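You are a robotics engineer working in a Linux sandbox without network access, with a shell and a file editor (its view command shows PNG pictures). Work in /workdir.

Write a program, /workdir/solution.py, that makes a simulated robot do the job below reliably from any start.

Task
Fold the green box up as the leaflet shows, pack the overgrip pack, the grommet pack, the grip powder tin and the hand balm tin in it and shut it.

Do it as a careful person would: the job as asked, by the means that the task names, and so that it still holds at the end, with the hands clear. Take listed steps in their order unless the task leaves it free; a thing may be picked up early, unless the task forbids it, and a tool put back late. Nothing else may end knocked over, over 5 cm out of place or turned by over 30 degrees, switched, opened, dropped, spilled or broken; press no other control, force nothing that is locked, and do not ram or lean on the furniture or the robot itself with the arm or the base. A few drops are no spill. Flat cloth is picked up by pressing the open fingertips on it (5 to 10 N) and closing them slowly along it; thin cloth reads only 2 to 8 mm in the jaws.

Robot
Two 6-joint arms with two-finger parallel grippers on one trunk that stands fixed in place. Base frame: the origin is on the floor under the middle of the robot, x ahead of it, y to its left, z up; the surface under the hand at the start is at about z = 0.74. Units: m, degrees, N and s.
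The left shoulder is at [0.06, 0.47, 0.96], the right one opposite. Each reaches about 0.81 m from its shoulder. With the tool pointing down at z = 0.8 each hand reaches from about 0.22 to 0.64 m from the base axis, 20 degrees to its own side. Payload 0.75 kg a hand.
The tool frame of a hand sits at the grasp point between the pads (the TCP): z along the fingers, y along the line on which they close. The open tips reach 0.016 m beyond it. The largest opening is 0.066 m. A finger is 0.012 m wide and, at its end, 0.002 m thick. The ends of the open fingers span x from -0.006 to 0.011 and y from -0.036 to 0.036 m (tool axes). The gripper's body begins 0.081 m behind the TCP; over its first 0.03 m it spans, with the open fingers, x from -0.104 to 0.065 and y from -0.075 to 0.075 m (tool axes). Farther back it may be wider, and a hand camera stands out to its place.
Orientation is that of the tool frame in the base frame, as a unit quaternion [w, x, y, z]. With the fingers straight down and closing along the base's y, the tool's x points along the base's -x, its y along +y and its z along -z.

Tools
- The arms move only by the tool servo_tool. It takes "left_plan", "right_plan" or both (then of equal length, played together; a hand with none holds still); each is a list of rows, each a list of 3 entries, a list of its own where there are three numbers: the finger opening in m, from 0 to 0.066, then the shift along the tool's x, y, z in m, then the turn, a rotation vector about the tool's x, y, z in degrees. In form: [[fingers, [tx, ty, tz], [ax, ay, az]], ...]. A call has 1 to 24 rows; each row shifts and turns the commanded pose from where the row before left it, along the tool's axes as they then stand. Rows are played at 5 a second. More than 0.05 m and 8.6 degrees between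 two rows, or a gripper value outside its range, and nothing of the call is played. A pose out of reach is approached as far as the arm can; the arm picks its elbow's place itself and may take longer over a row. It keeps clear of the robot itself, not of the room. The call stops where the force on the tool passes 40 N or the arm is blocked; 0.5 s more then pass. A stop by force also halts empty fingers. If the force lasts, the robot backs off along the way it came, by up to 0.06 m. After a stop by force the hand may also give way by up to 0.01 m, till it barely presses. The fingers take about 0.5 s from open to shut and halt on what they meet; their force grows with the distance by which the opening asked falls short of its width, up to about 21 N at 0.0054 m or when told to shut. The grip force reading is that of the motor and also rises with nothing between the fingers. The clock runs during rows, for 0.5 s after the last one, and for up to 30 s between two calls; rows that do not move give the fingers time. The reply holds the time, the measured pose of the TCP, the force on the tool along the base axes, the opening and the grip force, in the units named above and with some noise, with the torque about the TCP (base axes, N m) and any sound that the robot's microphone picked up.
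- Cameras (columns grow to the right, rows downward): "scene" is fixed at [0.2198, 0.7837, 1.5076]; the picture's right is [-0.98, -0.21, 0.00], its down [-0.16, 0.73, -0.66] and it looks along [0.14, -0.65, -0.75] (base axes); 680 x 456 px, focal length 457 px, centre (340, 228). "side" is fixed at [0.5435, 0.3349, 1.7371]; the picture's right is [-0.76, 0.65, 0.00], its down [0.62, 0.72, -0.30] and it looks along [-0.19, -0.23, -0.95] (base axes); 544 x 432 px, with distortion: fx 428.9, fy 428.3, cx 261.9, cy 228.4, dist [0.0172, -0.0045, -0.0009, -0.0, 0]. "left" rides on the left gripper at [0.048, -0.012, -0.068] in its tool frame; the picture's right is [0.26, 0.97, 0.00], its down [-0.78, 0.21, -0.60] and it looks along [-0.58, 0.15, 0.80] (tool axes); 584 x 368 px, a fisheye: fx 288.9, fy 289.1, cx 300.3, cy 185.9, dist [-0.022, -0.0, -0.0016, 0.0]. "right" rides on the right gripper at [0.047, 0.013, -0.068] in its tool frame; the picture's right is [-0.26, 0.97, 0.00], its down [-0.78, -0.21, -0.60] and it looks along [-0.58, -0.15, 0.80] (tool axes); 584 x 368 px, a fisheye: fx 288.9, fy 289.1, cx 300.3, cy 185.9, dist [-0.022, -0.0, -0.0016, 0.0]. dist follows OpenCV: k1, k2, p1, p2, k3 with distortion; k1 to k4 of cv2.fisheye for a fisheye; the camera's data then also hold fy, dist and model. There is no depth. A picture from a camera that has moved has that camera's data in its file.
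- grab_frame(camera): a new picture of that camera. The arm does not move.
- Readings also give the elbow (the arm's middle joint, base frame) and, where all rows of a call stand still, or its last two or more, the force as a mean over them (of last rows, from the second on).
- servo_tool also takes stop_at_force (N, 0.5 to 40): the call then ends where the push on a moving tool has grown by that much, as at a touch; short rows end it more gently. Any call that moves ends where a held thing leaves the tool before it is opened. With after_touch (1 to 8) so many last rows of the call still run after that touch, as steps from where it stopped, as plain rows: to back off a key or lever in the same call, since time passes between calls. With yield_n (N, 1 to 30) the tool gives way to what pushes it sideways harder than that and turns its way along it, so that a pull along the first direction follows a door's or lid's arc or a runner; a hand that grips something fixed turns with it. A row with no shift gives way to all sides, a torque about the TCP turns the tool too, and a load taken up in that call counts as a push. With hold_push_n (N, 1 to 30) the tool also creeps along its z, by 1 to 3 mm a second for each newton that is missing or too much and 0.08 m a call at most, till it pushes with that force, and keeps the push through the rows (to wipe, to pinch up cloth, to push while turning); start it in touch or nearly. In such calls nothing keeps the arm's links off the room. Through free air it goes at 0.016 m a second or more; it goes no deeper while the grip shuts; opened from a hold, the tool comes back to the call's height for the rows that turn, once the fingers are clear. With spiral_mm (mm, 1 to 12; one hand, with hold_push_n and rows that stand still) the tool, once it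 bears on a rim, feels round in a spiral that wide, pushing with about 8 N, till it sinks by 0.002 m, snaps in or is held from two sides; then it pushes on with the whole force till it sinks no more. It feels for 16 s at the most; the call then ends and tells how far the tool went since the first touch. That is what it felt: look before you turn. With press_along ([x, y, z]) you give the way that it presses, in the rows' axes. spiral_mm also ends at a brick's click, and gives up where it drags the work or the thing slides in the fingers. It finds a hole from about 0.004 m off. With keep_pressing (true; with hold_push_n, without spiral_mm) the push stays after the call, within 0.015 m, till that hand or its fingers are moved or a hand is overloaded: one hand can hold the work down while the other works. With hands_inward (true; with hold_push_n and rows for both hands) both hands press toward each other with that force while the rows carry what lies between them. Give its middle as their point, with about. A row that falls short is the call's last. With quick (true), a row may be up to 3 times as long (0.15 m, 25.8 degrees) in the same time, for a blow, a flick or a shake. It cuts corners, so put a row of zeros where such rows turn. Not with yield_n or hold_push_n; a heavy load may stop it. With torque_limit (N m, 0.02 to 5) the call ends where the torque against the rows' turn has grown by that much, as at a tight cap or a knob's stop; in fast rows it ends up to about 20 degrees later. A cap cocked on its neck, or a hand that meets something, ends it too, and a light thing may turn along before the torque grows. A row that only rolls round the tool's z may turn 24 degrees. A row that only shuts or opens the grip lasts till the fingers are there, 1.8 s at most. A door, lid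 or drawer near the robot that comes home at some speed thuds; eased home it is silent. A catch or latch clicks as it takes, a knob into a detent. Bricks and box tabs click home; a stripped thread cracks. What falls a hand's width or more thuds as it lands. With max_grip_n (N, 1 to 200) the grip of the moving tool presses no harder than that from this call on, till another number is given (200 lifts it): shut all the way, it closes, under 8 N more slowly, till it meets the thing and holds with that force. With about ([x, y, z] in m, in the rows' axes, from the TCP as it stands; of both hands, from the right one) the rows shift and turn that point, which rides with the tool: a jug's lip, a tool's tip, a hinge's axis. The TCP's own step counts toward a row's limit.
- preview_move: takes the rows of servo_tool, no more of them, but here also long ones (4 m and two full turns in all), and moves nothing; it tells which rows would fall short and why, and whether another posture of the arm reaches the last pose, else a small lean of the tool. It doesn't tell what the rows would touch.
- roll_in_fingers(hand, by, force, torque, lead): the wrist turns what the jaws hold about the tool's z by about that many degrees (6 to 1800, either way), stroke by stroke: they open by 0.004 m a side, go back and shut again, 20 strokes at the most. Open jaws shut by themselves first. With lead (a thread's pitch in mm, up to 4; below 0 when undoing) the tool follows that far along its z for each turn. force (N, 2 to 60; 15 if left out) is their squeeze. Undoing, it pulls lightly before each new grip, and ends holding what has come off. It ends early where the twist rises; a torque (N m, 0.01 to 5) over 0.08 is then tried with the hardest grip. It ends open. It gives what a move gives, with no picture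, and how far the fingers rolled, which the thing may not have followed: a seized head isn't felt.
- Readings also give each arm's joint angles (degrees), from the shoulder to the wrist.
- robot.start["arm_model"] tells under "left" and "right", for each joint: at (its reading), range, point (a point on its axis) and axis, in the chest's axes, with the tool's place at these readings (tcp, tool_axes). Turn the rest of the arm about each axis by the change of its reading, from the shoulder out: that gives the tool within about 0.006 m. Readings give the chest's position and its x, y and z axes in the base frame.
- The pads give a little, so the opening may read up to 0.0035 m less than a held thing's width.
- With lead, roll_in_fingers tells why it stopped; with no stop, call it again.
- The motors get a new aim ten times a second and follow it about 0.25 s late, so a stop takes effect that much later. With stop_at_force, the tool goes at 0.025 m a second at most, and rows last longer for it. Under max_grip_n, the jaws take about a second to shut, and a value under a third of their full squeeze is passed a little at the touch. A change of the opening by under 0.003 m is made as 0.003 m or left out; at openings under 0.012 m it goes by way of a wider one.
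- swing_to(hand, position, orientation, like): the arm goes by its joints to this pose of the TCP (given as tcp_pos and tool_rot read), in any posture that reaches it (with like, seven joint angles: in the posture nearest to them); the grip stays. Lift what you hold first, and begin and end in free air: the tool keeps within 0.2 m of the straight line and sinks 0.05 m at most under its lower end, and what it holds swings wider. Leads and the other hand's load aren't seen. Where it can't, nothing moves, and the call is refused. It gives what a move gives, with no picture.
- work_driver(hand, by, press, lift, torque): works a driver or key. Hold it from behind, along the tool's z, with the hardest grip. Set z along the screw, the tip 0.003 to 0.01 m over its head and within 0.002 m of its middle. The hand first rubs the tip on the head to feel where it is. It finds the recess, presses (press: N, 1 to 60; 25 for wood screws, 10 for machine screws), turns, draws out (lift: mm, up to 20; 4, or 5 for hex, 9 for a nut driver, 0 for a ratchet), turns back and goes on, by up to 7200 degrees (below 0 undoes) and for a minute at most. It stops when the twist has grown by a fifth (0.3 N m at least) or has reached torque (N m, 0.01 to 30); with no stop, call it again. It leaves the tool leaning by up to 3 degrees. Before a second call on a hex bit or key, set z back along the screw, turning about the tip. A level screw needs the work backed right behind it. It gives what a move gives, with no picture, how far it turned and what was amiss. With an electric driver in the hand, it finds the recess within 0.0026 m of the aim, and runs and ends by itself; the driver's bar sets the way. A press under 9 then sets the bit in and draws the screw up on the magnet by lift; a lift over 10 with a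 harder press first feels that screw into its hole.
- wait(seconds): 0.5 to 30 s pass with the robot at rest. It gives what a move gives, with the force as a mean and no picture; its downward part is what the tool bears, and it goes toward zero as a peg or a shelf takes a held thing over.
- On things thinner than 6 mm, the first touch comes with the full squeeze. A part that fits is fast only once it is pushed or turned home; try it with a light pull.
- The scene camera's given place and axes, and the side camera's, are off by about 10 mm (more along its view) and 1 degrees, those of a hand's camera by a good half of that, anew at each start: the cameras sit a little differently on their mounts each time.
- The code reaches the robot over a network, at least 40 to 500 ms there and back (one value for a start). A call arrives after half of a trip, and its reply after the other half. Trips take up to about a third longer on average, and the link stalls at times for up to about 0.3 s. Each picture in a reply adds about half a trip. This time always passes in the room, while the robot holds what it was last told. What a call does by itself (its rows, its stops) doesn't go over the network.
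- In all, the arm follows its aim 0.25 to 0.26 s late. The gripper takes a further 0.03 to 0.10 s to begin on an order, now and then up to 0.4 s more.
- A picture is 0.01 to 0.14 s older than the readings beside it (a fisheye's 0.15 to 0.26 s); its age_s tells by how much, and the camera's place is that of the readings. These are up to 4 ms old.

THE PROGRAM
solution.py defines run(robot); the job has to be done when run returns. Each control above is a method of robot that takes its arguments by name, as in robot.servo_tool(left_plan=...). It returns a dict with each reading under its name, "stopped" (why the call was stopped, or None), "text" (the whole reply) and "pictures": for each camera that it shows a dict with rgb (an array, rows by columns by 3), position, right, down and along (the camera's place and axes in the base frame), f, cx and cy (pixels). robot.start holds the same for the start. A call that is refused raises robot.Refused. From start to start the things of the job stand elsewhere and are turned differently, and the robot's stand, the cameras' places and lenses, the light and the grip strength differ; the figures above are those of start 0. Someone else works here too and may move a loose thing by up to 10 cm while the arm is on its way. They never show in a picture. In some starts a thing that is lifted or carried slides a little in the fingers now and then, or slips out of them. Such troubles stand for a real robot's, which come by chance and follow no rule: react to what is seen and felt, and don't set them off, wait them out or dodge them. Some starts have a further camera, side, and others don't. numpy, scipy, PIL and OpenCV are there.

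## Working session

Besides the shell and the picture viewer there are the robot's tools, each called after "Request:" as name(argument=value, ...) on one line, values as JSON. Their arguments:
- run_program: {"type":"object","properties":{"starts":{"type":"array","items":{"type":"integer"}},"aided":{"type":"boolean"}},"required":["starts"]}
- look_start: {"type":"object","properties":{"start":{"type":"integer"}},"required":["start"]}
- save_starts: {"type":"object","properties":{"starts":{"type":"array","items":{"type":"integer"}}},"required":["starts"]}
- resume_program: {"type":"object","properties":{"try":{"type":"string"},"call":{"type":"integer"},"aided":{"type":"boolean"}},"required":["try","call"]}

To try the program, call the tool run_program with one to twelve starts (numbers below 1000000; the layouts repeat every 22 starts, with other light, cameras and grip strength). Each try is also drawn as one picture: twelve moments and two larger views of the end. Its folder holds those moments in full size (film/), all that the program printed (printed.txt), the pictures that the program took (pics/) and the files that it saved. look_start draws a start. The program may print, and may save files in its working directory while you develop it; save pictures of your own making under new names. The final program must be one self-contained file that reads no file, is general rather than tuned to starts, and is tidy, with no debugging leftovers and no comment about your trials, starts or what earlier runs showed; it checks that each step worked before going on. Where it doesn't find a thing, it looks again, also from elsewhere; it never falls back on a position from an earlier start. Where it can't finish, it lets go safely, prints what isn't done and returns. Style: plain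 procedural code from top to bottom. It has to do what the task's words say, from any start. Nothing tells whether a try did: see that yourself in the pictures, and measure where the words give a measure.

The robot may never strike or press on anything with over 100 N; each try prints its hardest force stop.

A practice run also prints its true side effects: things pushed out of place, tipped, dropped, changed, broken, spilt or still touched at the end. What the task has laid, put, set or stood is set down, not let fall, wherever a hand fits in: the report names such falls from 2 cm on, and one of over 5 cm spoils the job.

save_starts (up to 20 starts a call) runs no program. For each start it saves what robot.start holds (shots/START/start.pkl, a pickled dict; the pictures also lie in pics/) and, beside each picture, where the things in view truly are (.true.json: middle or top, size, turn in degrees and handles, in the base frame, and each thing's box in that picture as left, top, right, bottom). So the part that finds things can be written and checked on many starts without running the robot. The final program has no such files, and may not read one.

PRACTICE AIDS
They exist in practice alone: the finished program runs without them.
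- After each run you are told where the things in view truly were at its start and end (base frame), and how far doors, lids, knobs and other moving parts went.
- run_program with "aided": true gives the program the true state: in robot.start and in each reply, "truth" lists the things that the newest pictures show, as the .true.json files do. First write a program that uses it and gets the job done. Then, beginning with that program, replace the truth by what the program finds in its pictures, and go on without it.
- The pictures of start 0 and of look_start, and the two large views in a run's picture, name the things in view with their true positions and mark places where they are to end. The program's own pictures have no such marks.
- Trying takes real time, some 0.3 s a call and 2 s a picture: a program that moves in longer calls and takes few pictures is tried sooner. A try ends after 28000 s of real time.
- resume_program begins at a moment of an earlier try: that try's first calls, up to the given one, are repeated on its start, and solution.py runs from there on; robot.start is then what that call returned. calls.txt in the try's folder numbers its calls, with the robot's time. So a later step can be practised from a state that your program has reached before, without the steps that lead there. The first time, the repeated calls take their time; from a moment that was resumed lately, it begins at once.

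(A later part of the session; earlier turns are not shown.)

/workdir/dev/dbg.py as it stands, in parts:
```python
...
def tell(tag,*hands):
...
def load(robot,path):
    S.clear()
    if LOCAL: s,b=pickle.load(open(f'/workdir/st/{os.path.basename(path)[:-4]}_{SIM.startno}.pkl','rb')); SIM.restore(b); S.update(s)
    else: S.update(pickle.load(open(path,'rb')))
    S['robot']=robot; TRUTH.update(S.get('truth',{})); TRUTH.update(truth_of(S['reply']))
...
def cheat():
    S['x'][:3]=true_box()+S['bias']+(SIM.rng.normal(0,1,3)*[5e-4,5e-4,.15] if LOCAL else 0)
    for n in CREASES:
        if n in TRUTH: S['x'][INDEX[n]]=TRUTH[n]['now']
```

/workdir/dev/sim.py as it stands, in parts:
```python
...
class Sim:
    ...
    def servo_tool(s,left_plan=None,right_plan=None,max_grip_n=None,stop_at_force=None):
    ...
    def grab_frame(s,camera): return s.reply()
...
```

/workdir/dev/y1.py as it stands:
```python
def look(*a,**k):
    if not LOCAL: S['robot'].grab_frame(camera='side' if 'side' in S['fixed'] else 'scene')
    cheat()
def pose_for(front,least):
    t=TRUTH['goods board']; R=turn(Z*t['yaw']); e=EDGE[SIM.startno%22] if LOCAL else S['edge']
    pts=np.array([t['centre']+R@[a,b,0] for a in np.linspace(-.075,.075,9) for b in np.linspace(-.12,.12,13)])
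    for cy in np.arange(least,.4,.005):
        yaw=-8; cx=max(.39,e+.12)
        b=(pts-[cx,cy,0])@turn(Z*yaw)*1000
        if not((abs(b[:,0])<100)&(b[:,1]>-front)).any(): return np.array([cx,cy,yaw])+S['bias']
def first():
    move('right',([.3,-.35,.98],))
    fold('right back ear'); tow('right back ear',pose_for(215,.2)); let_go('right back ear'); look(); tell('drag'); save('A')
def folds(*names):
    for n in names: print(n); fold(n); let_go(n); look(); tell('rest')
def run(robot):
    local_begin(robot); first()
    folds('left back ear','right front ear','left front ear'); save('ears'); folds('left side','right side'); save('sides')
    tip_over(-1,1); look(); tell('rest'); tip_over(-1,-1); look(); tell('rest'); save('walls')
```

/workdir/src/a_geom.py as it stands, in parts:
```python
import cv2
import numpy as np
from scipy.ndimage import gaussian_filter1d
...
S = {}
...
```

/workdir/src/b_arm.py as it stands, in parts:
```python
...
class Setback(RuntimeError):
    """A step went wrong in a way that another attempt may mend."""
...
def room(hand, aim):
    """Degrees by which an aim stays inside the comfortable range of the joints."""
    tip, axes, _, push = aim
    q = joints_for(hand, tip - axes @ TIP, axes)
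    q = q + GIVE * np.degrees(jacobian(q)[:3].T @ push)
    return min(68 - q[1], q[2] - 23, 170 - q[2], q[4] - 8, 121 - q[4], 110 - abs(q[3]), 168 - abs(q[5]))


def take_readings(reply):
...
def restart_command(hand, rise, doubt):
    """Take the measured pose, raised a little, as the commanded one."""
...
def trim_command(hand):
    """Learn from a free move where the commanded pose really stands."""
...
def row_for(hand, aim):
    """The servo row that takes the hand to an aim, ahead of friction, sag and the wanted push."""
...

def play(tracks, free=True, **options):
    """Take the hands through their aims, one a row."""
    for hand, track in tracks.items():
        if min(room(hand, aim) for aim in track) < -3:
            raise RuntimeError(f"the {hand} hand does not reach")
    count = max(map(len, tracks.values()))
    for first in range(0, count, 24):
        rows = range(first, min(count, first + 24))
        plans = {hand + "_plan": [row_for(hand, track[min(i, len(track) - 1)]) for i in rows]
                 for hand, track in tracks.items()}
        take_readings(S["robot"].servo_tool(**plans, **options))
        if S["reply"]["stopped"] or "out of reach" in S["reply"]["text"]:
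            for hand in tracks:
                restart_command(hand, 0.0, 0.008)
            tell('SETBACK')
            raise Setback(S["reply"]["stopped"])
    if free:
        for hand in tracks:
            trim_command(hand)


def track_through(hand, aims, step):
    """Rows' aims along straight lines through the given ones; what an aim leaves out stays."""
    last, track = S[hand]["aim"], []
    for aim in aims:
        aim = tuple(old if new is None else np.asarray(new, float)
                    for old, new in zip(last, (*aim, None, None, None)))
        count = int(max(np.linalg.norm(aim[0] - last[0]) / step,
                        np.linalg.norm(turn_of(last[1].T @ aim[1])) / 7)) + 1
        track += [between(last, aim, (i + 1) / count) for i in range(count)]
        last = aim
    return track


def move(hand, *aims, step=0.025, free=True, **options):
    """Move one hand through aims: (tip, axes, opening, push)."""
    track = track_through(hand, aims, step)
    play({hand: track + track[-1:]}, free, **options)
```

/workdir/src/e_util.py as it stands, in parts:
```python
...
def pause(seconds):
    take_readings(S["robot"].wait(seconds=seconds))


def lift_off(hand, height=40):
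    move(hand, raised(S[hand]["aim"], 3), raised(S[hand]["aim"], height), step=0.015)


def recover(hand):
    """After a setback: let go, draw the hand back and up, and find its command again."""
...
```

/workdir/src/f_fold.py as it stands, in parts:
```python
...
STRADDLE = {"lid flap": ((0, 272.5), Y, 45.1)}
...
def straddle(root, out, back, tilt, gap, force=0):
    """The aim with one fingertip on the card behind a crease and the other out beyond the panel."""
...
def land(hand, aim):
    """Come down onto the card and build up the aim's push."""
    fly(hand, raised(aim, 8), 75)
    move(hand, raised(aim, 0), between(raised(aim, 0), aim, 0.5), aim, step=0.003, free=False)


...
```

```bash
cd /workdir && grep -hE "\b9[3-9]\.[0-9]" runs/01[247]*/printed.txt | cut -c1-200 | head -12; tail -32 runs/012_start1/solution.py | cut -c1-200
```

```text
110 93.3 -> 50.5 50.5 50
130 96.5 -> 53.6 53.6 50
145 97.5 -> 59.5 58.8 65
160 97.2 -> 67.6 66.7 80
saved s3 call 52 t 93.8
105 0 93.2 93.2 -> 48.5 48.5 6
105 0 93.2 93.2 -> 50.5 50.5 6
105 10 93.2 93.2 -> 54.1 54.1 17
105 30 93.2 93.2 -> 54.2 54.2 37
105 30 93.2 93.2 -> 54.2 54.2 37
120 0 95.2 95.2 -> 54.7 54.7 7
120 30 94.7 95.4 -> 55.5 55.5 38
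    return g
def run(robot):
    load(robot,'/workdir/runs/006_start1/s1.pkl'); S['calls']=35
    yaw=S['x'][2]; g=0.066
    ex,ey=box_axes().T[:2]
    def corner():
        p,R=tip_pose('left'); return in_box(p+R@c).round(1)
    move('left',(at(108,130,60),attitude(yaw-90,15,0,90)))
    move('right',(at(0,-45,20),),(at(0,-45,8),),(at(0,-45,6.5),None,None,-22*Z),step=0.005,free=False)
    RL=attitude(yaw-90,15,0,90); s=np.sign(RL[:,1]@ey); c=np.array([0.004,s*g/2,0.016])-TIP
    def aim(y,z,push=0*Z): return (at(118,y,z)-RL@c,RL,g,push)
    def arc(a,f,r=59): return aim(73.3+r*cos(a),0.5+r*sin(a),-f*(ey*cos(a)+0.6*Z*sin(a)))
    f=4
    move('left',aim(139,20)); move('left',aim(139,8),step=0.005)
    move('left',aim(139,0,-3*Z),aim(136,0,-3*Z),aim(132.5,0,-2*Z-f*ey),step=0.003,free=False); tell(f'in {corner()}','left')
    move('left',*[arc(a,f) for a in range(0,71,5)],step=0.02,free=False); tell('up',None)
    move('left',arc(70,0,75)); tell('released',None)
    RL=attitude(yaw-90,12,-15); s=np.sign(RL[:,1]@ex); c=np.array([0.004,s*g/2,0.016])-TIP
    def aim(x,y,z,push=0*Z): return (at(x,y,z)-RL@c,RL,g,push)
    move('left',aim(146,88,70),aim(146,88,20)); move('left',aim(146,88,3),aim(134,88,3),step=0.004,free=False); tell(f'under {corner()}','left')
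    def under(a,y,r=42): return aim(86.5+r*cos(a)+1.5*sin(a),y,1.5+r*sin(a)-1.5*cos(a)) if a>65 else aim(86.5+51*cos(a)-3,y,51*sin(a)-10)
    move('left',*[under(a,84) for a in range(15,56,5)],step=0.004,free=False); tell('lifted','left')
    move('left',under(25,84),aim(150,84,10),aim(150,45,8),aim(140,45,8),step=0.01,free=False); tell('back','left'); save('s2')
    last=25
    for top in (70,90,90,110,130,145,160):
        move('left',*[under(a,45) for a in range(last,top+1,5)],step=0.01,free=False); a0=TRUTH['right side']['now']
        if top==90 and last==30: take_readings(robot.wait(seconds=15))
        last=max(25,top-(60 if top<130 else 80))
        move('left',*[under(a,45) for a in range(top,last-1,-5)],step=0.01,free=False); a1=TRUTH['right side']['now']
        take_readings(robot.wait(seconds=3)); print(top,a0,'->',a1,TRUTH['right side']['now'],last)
    take_readings(robot.wait(seconds=30)); tell('waited','scene')
run=quiet(run)
```

```bash
cd /workdir && python - <<'E'
s=open('src/b_arm.py').read()
a=s.index("def play("); b=s.index("def track_through(")
s=s[:a]+'''def play(tracks, free=True, **options):
    """Take the hands through their aims, one a row."""
    for hand, track in tracks.items():
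        if min(room(hand, aim) for aim in track) < -3:
            raise Setback(f"the {hand} hand does not reach")
    first, count = 0, max(map(len, tracks.values()))
    while first < count:
        rows = range(first, min(count, first + 24))
        plans = {hand + "_plan": [row_for(hand, track[min(i, len(track) - 1)]) for i in rows]
                 for hand, track in tracks.items()}
        take_readings(S["robot"].servo_tool(**plans, **options))
        stopped = S["reply"]["stopped"] or "out of reach" * ("out of reach" in S["reply"]["text"])
        first += 24
        if stopped:
            parted = re.search(r"row (\\d+).*held thing", stopped)
            for hand in tracks:
                restart_command(hand, 0.006 if parted else 0.0, 0.006)
            tell('STOP')
            if not parted:
                raise Setback(stopped)
            first = rows[0] + int(parted[1])
    if free:
        for hand in tracks:
            trim_command(hand)


'''+s[b:]
open('src/b_arm.py','w').write(s)
s=open('src/a_geom.py').read()
s=s.replace("import cv2\n","import re\n\nimport cv2\n")
open('src/a_geom.py','w').write(s)
E
cat > dev/r1.py <<'E'
def seen(): S['robot'].grab_frame(camera='left'); cheat()
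def run(robot):
    load(robot,'/workdir/runs/031_start1/LFE.pkl')
    for n in('lid flap','left lid wing','left front ear'):
      try:
        root,out,_=STRADDLE[n]
        land("left", straddle(root, out, 6, 0, 66, 12)); seen()
        move("left", straddle(root, out, 6, 0, 30, 12), straddle(root, out, 6, 11, 8, 10), step=0.002, free=False); tell(n,'left')
        for t in(25,35,45):
            move("left", straddle(root, out, 6, t, 8, 10), step=0.002, free=False); tell(f'{t}','left')
        pause(3)
        move("left", straddle(root, out, 6, 11, 30, 10),straddle(root, out, 6, 0, 55, 8), step=0.004, free=False); lift_off('left',70); tell('rest')
      except Setback as e: print(e); recover('left')
E
./mk dev/y1.py dev/r1.py
```

```text
(no output)
```

Request:
resume_program(try="031_start1", call=272, aided=true)

```text
start 1: the program ran to its end; ended at 646 s after 33 calls; force stops 2, the hardest at 50 N; side effects: none; picture: runs/032_start1/film.png
truly, at the start (base frame, m): green box middle [0.375, 0.03, 0.741], turned 4.0 degrees; overgrip pack middle [0.418, -0.375, 0.758], turned 148.0 degrees; green box inside top [0.374, 0.032, 0.743], turned 4.0 degrees; grommet pack middle [0.35, -0.332, 0.758], turned 148.0 degrees; grip powder tin middle [0.475, -0.287, 0.758], turned 148.0 degrees; hand balm tin middle [0.407, -0.244, 0.758], turned 148.0 degrees; green box left side middle [0.262, 0.022, 0.741], turned to -0.0 degrees (shut 90.0, open 0.0); green box front wall middle [0.382, -0.073, 0.741], turned to -0.0 degrees (shut 90.0, open 0.0); green box back wall middle [0.367, 0.133, 0.741], turned to -0.0 degrees (shut 90.0, open 0.0); goods board middle [0.415, -0.308, 0.746], turned 148.0 degrees; green box wall top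 middle [0.384, -0.103, 0.741], turned to -0.0 degrees (shut 90.0, open 0.0); green box left front ear middle [0.269, -0.08, 0.741], turned to -0.0 degrees (shut 90.0, open 0.0); green box right side middle [0.487, 0.038, 0.741], turned to -0.0 degrees (shut 90.0, open 0.0); green box left back ear middle [0.255, 0.125, 0.741], turned to 0.0 degrees (shut 90.0, open 0.0); green box inner wall middle [0.386, -0.132, 0.741], turned to -0.0 degrees (shut 90.0, open 0.0); green box right front ear middle [0.494, -0.064, 0.741], turned to -0.0 degrees (shut 90.0, open 0.0)
truly, at the end (base frame, m): green box middle [0.398, 0.177, 0.742], turned -8.0 degrees; overgrip pack middle [0.418, -0.375, 0.758], turned 148.0 degrees; green box inside top [0.399, 0.179, 0.743], turned -8.0 degrees; grommet pack middle [0.35, -0.332, 0.758], turned 148.0 degrees; grip powder tin middle [0.475, -0.287, 0.758], turned 148.0 degrees; hand balm tin middle [0.407, -0.244, 0.758], turned 148.0 degrees; green box left front ear middle [0.275, 0.112, 0.769], turned to 72.3 degrees (shut 90.0, open 0.0); green box left side middle [0.286, 0.193, 0.742], turned to -0.0 degrees (shut 90.0, open 0.0); green box front wall middle [0.384, 0.075, 0.742], turned to 0.0 degrees (shut 90.0, open 0.0); green box wall top middle [0.38, 0.045, 0.742], turned to -0.0 degrees (shut 90.0, open 0.0); green box inner wall middle [0.375, 0.016, 0.742], turned to 0.0 degrees (shut 90.0, open 0.0); green box left back ear middle [0.3, 0.289, 0.759], turned to 35.4 degrees (shut 90.0, open 0.0); green box right front ear middle [0.497, 0.071, 0.765], turned to 52.6 degrees (shut 90.0, open 0.0); green box back wall middle [0.413, 0.279, 0.742], turned to -0.0 degrees (shut 90.0, open 0.0); green box right side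 middle [0.511, 0.161, 0.742], turned to 0.0 degrees (shut 90.0, open 0.0); goods board middle [0.415, -0.308, 0.746], turned 148.0 degrees
truly, parts that move: green box left side turns from 90 (shut) to 0 (open) degrees: -0 at the start, -0.1 to 0.1 on the way, -0 at the end; green box front wall turns from 90 (shut) to 0 (open) degrees: -0 at the start, -0 to 0.1 on the way, 0 at the end; green box back wall turns from 90 (shut) to 0 (open) degrees: -0 at the start, -0.1 to -0 on the way, -0 at the end; green box wall top turns from 90 (shut) to 0 (open) degrees: -0 at the start, -0 to -0 on the way, -0 at the end; green box left front ear turns from 90 (shut) to 0 (open) degrees: -0 at the start, -0 to 126.3 on the way, 72.3 at the end; green box right side turns from 90 (shut) to 0 (open) degrees: -0 at the start, -0.1 to 0.2 on the way, 0 at the end; green box left back ear turns from 90 (shut) to 0 (open) degrees: 0 at the start, 0 to 64.8 on the way, 35.4 at the end; green box inner wall turns from 90 (shut) to 0 (open) degrees: -0 at the start, -0 to -0 on the way, 0 at the end
[584] lid flap: Fl=92 LFE=57 LBE=36 RFE=53 RBE=56 LW=53 RW=52 x=390 y=183 yaw=-8 |l miss 0,4,1 g8/0 F -3,5,19  
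[585] 25: Fl=106 |l miss 1,4,1 g7/0 F -11,6,16  
[587] 35: Fl=115 |l miss 1,3,1 g7/0 F -10,7,15  
[588] 45: Fl=124 |l miss 1,3,1 g7/0 F -10,7,14  
[596] rest: Fl=71 x=388 y=177  
[609] left lid wing: LW=91 |l miss -3,2,1 g7/0 F -16,3,20  
[610] 25: LW=103 |l miss -3,2,1 g7/0 F -16,2,16  
[612] 35: LW=112 y=175 |l miss -2,2,0 g8/1 F -17,2,16  
[613] 45: LW=119 x=391 |l miss -0,1,0 g9/10 F -17,3,19  
[622] rest: LW=69 x=393 y=173  
[634] left front ear: LFE=93 x=398 y=175 |l miss -1,0,1 g7/0 F 2,-5,0  
[635] 25: LFE=107 |l miss -0,1,1 g7/0 F 7,-6,3  
[636] 35: LFE=116 |l miss -0,1,0 g7/0 F 0,-0,15  
[638] 45: LFE=126 |l miss 0,1,0 g6/0 F 3,-1,16  
[646] rest: LFE=72 y=177
```

```bash
cd /workdir && ls
```

```text
dev
last
layouts.pkl
lsim.py
mk
mont.py
off.py
out
pics
plot.py
poses1.pkl
runs
shots
solution.py
src
st
start0
summ.py
t1.py
t10.py
t11.py
t12.py
t13.py
t14.py
t15.py
t16.py
t17.py
t18.py
t2.py
t3.py
t4.py
t5.py
t6.py
t7.py
t8.py
t9.py
v
```

```bash
cd /workdir && cat src/a_geom.py src/b_arm.py src/c_box.py
```

```text
import re

import cv2
import numpy as np
from scipy.ndimage import gaussian_filter1d

X, Y, Z = np.eye(3)
TABLE = 0.74
HANDS = ("left", "right")
OPEN = 0.066
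DOWN = np.diag([-1.0, 1.0, -1.0])

# What the program knows at the moment: readings, commands and estimates.
S = {}


# ---------------------------------------------------------------- geometry

def turn(vector):
    """Rotation matrix of a rotation vector in degrees."""
    return cv2.Rodrigues(np.radians(np.asarray(vector, float)))[0]


def turn_of(R):
    """Rotation vector, in degrees, of a rotation matrix."""
    skew = np.array([R[2, 1] - R[1, 2], R[0, 2] - R[2, 0], R[1, 0] - R[0, 1]]) / 2
    if np.trace(R) > 2.999999:
        return np.degrees(skew)
    return np.degrees(cv2.Rodrigues(R)[0].ravel())


def unit(v):
    v = np.asarray(v, float)
    return v / (np.linalg.norm(v, axis=-1, keepdims=True) + 1e-12)


def sin(angle):
    return np.sin(np.radians(angle))


def cos(angle):
    return np.cos(np.radians(angle))


def atan(y, x):
    return np.degrees(np.arctan2(y, x))


def wrap(angle, period=360.0):
    return (angle + period / 2) % period - period / 2


def given_pose(pic):
    """The camera's place and axes as the picture states them."""
    u, _, vt = np.linalg.svd(np.array([pic["right"], pic["down"], pic["along"]], float).T)
    return np.array(pic["position"], float), u @ vt


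def project(pic, pose, points):
    """Pixels at which a camera at this pose sees the points."""
    x, y, z = np.moveaxis((np.asarray(points) - pose[0]) @ pose[1], -1, 0)
    k = pic.get("dist")
    if pic.get("model") == "fisheye":
        r = np.hypot(x, y) + 1e-12
        t = np.arctan2(r, z)
        t2 = np.minimum(t, 1.5) ** 2
        scale = t * (1 + t2 * (k[0] + t2 * (k[1] + t2 * (k[2] + t2 * k[3])))) / r
        u, v = x * scale, y * scale
    else:
        u, v = x / np.maximum(z, 1e-4), y / np.maximum(z, 1e-4)
        if k is not None:
            r2 = np.minimum(u * u + v * v, 2.0)
            scale = 1 + r2 * (k[0] + r2 * (k[1] + r2 * k[4]))
            du = 2 * k[2] * u * v + k[3] * (r2 + 2 * u * u)
            dv = 2 * k[3] * u * v + k[2] * (r2 + 2 * v * v)
            u, v = u * scale + du * (r2 < 2), v * scale + dv * (r2 < 2)
    return np.stack([pic["cx"] + pic["f"] * u, pic["cy"] + pic.get("fy", pic["f"]) * v], -1)


def sample(image, pixels):
    """The image's values at a grid of pixel positions; black outside it."""
    at = np.clip(pixels, -9, 9999).astype(np.float32)
    return cv2.remap(image.astype(np.float32), at[..., 0], at[..., 1], cv2.INTER_LINEAR)


# ---------------------------------------------------------------- the arms

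SHOULDER = {"left": np.array([0.06, 0.47, 0.96]), "right": np.array([0.06, -0.47, 0.96])}
UPPER, FORE, WRIST, CRANK = 0.3058, 0.300, 0.1997, 11.22
TIP = np.array([0.004, 0.0, 0.0153])          # middle of the shut fingers' end, tool axes
STICK = np.array([0.17, 0.28, 0.42, 0.1, 0.155, 0.165])    # degrees a joint trails by friction
RUB = np.array([0.0, 0.092, 0.0, 0.0, 0.0, 0.0])           # and more, per N m of weight
SAG = np.array([0.0, 0.16, 0.089, 0.67, 0.36, 0.0])        # degrees per N m of weight
GIVE = np.array([0.37, 0.24, 0.19, 0.5, 0.43, 1.5])         # degrees per N m of push


class Setback(RuntimeError):
    """A step went wrong in a way that another attempt may mend."""


def joint_frames(q):
    """Elbow and wrist (from the shoulder), the joints' axes, and the tool's axes."""
    waist = turn(Z * q[0])
    fore = waist @ turn(Y * (q[1] + q[2]))
    roll = fore @ turn(Z * q[3])
    R = roll @ turn(Y * q[4]) @ turn(Z * q[5])
    elbow = waist @ [sin(q[1] + CRANK), 0, cos(q[1] + CRANK)] * UPPER
    axes = np.array([Z, waist[:, 1], waist[:, 1], fore[:, 2], roll[:, 1], R[:, 2]])
    return elbow, elbow + fore[:, 2] * FORE, axes, R


def forward(hand, q):
    _, wrist, _, R = joint_frames(q)
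    return SHOULDER[hand] + wrist + R[:, 2] * WRIST, R


def inverse(hand, p, R):
    """Joint angles for a tool pose; beyond reach the elbow's angle runs out of its range."""
    wrist = p - WRIST * R[:, 2] - SHOULDER[hand]
    span = np.linalg.norm(wrist)
    d = min(span, UPPER + FORE - 1e-4)
    heading, slope = atan(wrist[1], wrist[0]), atan(np.hypot(*wrist[:2]), wrist[2])
    a = np.degrees(np.arccos((UPPER ** 2 + d * d - FORE ** 2) / (2 * UPPER * d)))
    b = np.degrees(np.arccos((FORE ** 2 + d * d - UPPER ** 2) / (2 * FORE * d)))
    W = (turn(Z * heading) @ turn(Y * (slope + b))).T @ R
    return np.array([heading, slope - a - CRANK, a + b + CRANK - 1000 * (span - d),
                     atan(W[1, 2], W[0, 2]), atan(np.hypot(*W[:2, 2]), W[2, 2]), atan(W[2, 1], -W[2, 0])])


def jacobian(q):
    """Tool shift (m) and turn (degrees) for one degree of each joint."""
    elbow, wrist, axes, R = joint_frames(q)
    levers = wrist + R[:, 2] * WRIST - np.array([0 * Z, 0 * Z, elbow, wrist, wrist, wrist])
    return np.vstack([np.radians(np.cross(axes, levers).T), axes.T])


def weight_on(q):
    """Rough torque of the arm's own weight on each joint."""
    elbow, wrist, axes, R = joint_frames(q)
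    hand = 0.85 * R @ [-0.01, 0, 0.085]
    fore = hand + 1.27 * (wrist - elbow)
    whole = fore + 2.13 * elbow
    return (np.cross([whole, whole, fore, hand, hand, hand], -9.81 * Z) * axes).sum(1)


def true_pose(hand, q, x=None):
    """Where the tool really is at these joint readings, by the calibration."""
    c = (S["x"] if x is None else x)[PART[hand]]
    p, R = forward(hand, q + c[:6] + c[6:12] * weight_on(q))
    stand = turn(c[15:18])
    return SHOULDER[hand] + stand @ (p - SHOULDER[hand]) + c[12:15], stand @ R


def joints_for(hand, p, R):
    """The joint readings at which the tool really is at this pose."""
    c = S["x"][PART[hand]]
    stand = turn(c[15:18])
    q = inverse(hand, SHOULDER[hand] + stand.T @ (p - c[12:15] - SHOULDER[hand]), stand.T @ R)
    return q - c[:6] - c[6:12] * weight_on(q)


def room(hand, aim):
    """Degrees by which an aim stays inside the comfortable range of the joints."""
    tip, axes, _, push = aim
    q = joints_for(hand, tip - axes @ TIP, axes)
    q = q + GIVE * np.degrees(jacobian(q)[:3].T @ push)
    return min(68 - q[1], q[2] - 23, 170 - q[2], q[4] - 8, 121 - q[4], 110 - abs(q[3]), 168 - abs(q[5]))


def take_readings(reply):
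    S["reply"] = reply
    for hand, side in zip(HANDS, (-1, 1)):
        q = np.delete(reply[hand + "_joint angles"], 2) * np.array([side, 1, 1, side, 1, side])
        J = jacobian(q)[:3] * 400
        miss = (reply[hand + "_tcp_pos"] - forward(hand, q)[0]) * 400
        S[hand]["q"] = q + np.linalg.solve(J.T @ J + np.eye(6), J.T @ miss)
        S[hand]["opening"] = reply[hand + "_opening"]


def tip_pose(hand):
    """Measured place of the fingers' end, and the tool's axes."""
    p, R = true_pose(hand, S[hand]["q"])
    return p + R @ TIP, R


def restart_command(hand, rise, doubt):
    """Take the measured pose, raised a little, as the commanded one."""
    arm = S[hand]
    p, R = forward(hand, arm["q"])
    arm["command"] = (p + rise * Z, R)
    arm["doubt"] = np.diag([doubt] * 3 + [100 * doubt] * 3) ** 2
    arm["aim"] = (*tip_pose(hand), arm["aim"][2] if "aim" in arm else OPEN, np.zeros(3))
    arm["aim_q"] = arm["q"]
    arm["lead"] = np.zeros(6)


def trim_command(hand):
    """Learn from a free move where the commanded pose really stands."""
    arm = S[hand]
    J = jacobian(arm["q"])
    noise = J @ np.diag([0.05, 0.08, 0.08, 0.1, 0.1, 0.1]) ** 2 @ J.T + np.diag([7e-4] * 3 + [0.2] * 3) ** 2
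    doubt = arm["doubt"] + np.diag([2e-4] * 3 + [0.02] * 3) ** 2
    (p, R), (p0, R0) = forward(hand, arm["q"]), forward(hand, arm["aim_q"])
    miss = np.r_[p - p0, turn_of(R @ R0.T)]
    noise *= max(1.0, miss @ np.linalg.solve(doubt + noise, miss) / 12)
    gain = doubt @ np.linalg.inv(doubt + noise)
    shift = gain @ miss
    arm["doubt"] = doubt - gain @ doubt
    arm["command"] = (arm["command"][0] + shift[:3], turn(shift[3:]) @ arm["command"][1])


def swing(hand, tip, axes):
    """Swing an arm through free air to a pose, after which its command is known exactly."""
    p = np.asarray(tip) - axes @ TIP
    spin = turn_of(axes)
    half = np.linalg.norm(spin) / 2
    take_readings(S["robot"].swing_to(hand=hand, position=p.tolist(), orientation=[cos(half), *unit(spin) * sin(half)]))
    restart_command(hand, 0.0, 0.0005)
    S[hand]["command"] = (p, turn(spin))


def between(a, b, t):
    """The aim (tip, axes, opening, push) a part t of the way from a to b."""
    return (a[0] + t * (b[0] - a[0]), a[1] @ turn(t * turn_of(a[1].T @ b[1])),
            a[2] + t * (b[2] - a[2]), a[3] + t * (b[3] - a[3]))


def row_for(hand, aim):
    """The servo row that takes the hand to an aim, ahead of friction, sag and the wanted push."""
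    arm = S[hand]
    tip, axes, opening, push = aim
    q = joints_for(hand, tip - axes @ TIP, axes)
    torque = np.degrees(jacobian(q)[:3].T @ push)
    growth = np.degrees(jacobian(q)[:3].T @ (push - arm["aim"][3]))
    arm["lead"] = np.clip(arm["lead"] + (q - arm["aim_q"] + GIVE * growth) / 0.08, -1, 1)
    weight = weight_on(q) + [0, 1.2, 0, 0, 0, 0]
    p, R = forward(hand, q + (STICK + RUB * weight) * arm["lead"] - SAG * weight + GIVE * torque)
    p0, R0 = arm["command"]
    shift, spin = R0.T @ (p - p0), turn_of(R0.T @ R)
    shift /= max(1.0, np.linalg.norm(shift) / 0.049)
    spin /= max(1.0, np.linalg.norm(spin) / 8.5)
    arm.update(command=(p0 + R0 @ shift, R0 @ turn(spin)), aim=aim, aim_q=q)
    return [float(np.clip(opening, 0, OPEN)), shift.tolist(), spin.tolist()]


def play(tracks, free=True, **options):
    """Take the hands through their aims, one a row."""
    for hand, track in tracks.items():
        if min(room(hand, aim) for aim in track) < -3:
            raise Setback(f"the {hand} hand does not reach")
    first, count = 0, max(map(len, tracks.values()))
    while first < count:
        rows = range(first, min(count, first + 24))
        plans = {hand + "_plan": [row_for(hand, track[min(i, len(track) - 1)]) for i in rows]
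                 for hand, track in tracks.items()}
        take_readings(S["robot"].servo_tool(**plans, **options))
        stopped = S["reply"]["stopped"] or "out of reach" * ("out of reach" in S["reply"]["text"])
        first += 24
        if stopped:
            parted = re.search(r"row (\d+).*held thing", stopped)
            for hand in tracks:
                restart_command(hand, 0.006 if parted else 0.0, 0.006)
            tell('STOP')
            if not parted:
                raise Setback(stopped)
            first = rows[0] + int(parted[1])
    if free:
        for hand in tracks:
            trim_command(hand)


def track_through(hand, aims, step):
    """Rows' aims along straight lines through the given ones; what an aim leaves out stays."""
    last, track = S[hand]["aim"], []
    for aim in aims:
        aim = tuple(old if new is None else np.asarray(new, float)
                    for old, new in zip(last, (*aim, None, None, None)))
        count = int(max(np.linalg.norm(aim[0] - last[0]) / step,
                        np.linalg.norm(turn_of(last[1].T @ aim[1])) / 7)) + 1
        track += [between(last, aim, (i + 1) / count) for i in range(count)]
        last = aim
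    return track


def move(hand, *aims, step=0.025, free=True, **options):
    """Move one hand through aims: (tip, axes, opening, push)."""
    track = track_through(hand, aims, step)
    play({hand: track + track[-1:]}, free, **options)


# ---------------------------------------------------------------- the box

# The flat blank in mm: x across it, y from the front wall to the lid, the floor's middle at 0.
# A panel: its parent, a point on its crease, the crease's axis, and its outline (anticlockwise).
def both_sides(half):
    return half + [(-x, y) for x, y in half[::-1]]


def mirrored(outline, sx, sy):
    return [(sx * x, sy * y) for x, y in outline[::sx * sy]]


SIDE = [(86.5, -73.3), (139.7, -73.3), (139.7, 73.3), (86.5, 73.3)]
EAR = [(137.8, 73.3), (137.8, 113), (128.3, 133.2), (89.5, 133.2), (89.5, 73.3)]
WING = [(82.5, 135.7), (94, 139.6), (104.4, 148.6), (112.9, 159.4), (120.3, 171.8), (127.2, 186),
        (127.2, 249), (82.5, 266.2)]
PANELS = {
    "floor": (None, (0, 0), Z, both_sides([(86.5, -76.5), (86.5, 76.5)])),
    "front wall": ("floor", (0, -76.5), -X, both_sides([(86, -129.5), (86, -76.5)])),
    "wall top": ("front wall", (0, -129.5), -X, both_sides([(83.7, -136.3), (83.7, -129.5)])),
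    "inner wall": ("wall top", (0, -136.3), -X, both_sides([(81, -188.3), (83.7, -136.3)])),
    "back wall": ("floor", (0, 76.5), X, both_sides([(86, 76.5), (86, 129.4)])),
    "lid": ("back wall", (0, 129.4), X, both_sides([(82.5, 129.4), (82.5, 272.5)])),
    "lid flap": ("lid", (0, 272.5), X, both_sides([(77.4, 272.5), (65.7, 317.6)])),
}
for flank, sx in (("left", -1), ("right", 1)):
    PANELS[flank + " side"] = ("floor", (86.5 * sx, 0), -sx * Y, mirrored(SIDE, sx, 1))
    PANELS[flank + " front ear"] = (flank + " side", (0, -73.3), -X, mirrored(EAR, sx, -1))
    PANELS[flank + " back ear"] = (flank + " side", (0, 73.3), X, mirrored(EAR, sx, 1))
    PANELS[flank + " lid wing"] = ("lid", (82.5 * sx, 0), -sx * Y, mirrored(WING, sx, 1))
CREASES = list(PANELS)[1:]
CARD = 0.003

# The estimate S["x"], with covariance S["P"]: the box's x, y and heading, its creases' angles, for
# each arm its joints' offsets and give, its stand and its camera's mount, and the fixed cameras.
PART = {"box": slice(0, 3), "creases": slice(3, 17), "left": slice(17, 41), "right": slice(41, 65),
        "scene": slice(65, 71), "side": slice(71, 77), "jitter": slice(77, 83)}
INDEX = {name: 3 + i for i, name in enumerate(CREASES)}
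ARM_DOUBT = ([1.5] * 6 + [1e-4, 0.04, 0.08, 0.3, 0.3, 1e-4] + [0.004] * 3 + [0.4] * 3
             + [0.005] * 3 + [0.4] * 3)
CAMERA_DOUBT = [0.012] * 3 + [1.0] * 3
JITTER = [0.0005] * 3 + [0.1] * 3


def box_axes():
    return turn(Z * S["x"][2])


def at(x, y, z):
    """Base-frame place of a point given in mm in the box's axes, z from the table."""
    return np.r_[S["x"][:2], TABLE] + box_axes() @ [x, y, z] / 1000


def in_box(point):
    return (np.asarray(point) - at(0, 0, 0)) @ box_axes() * 1000


def angle(crease):
    return S["x"][INDEX[crease]]


def panel_frames(x):
    """For each panel the (origin, axes) that take points of the flat blank to the base frame."""
    frames = {"floor": (np.array([x[0], x[1], TABLE + CARD / 2]), turn(Z * x[2]))}
    for name in CREASES:
        parent, point, axis, _ = PANELS[name]
        origin, R = frames[parent]
        pivot = np.r_[point, 0] / 1000
        folded = R @ turn(axis * x[INDEX[name]])
        frames[name] = (origin + R @ pivot - folded @ pivot, folded)
    return frames


def loosen(index, doubt, value=None):
    """Admit that parts of the estimate may have changed."""
    index = np.arange(len(S["x"]))[index]
    S["P"][index, index] += np.square(doubt)
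    if value is not None:
        S["x"][index] = value
```

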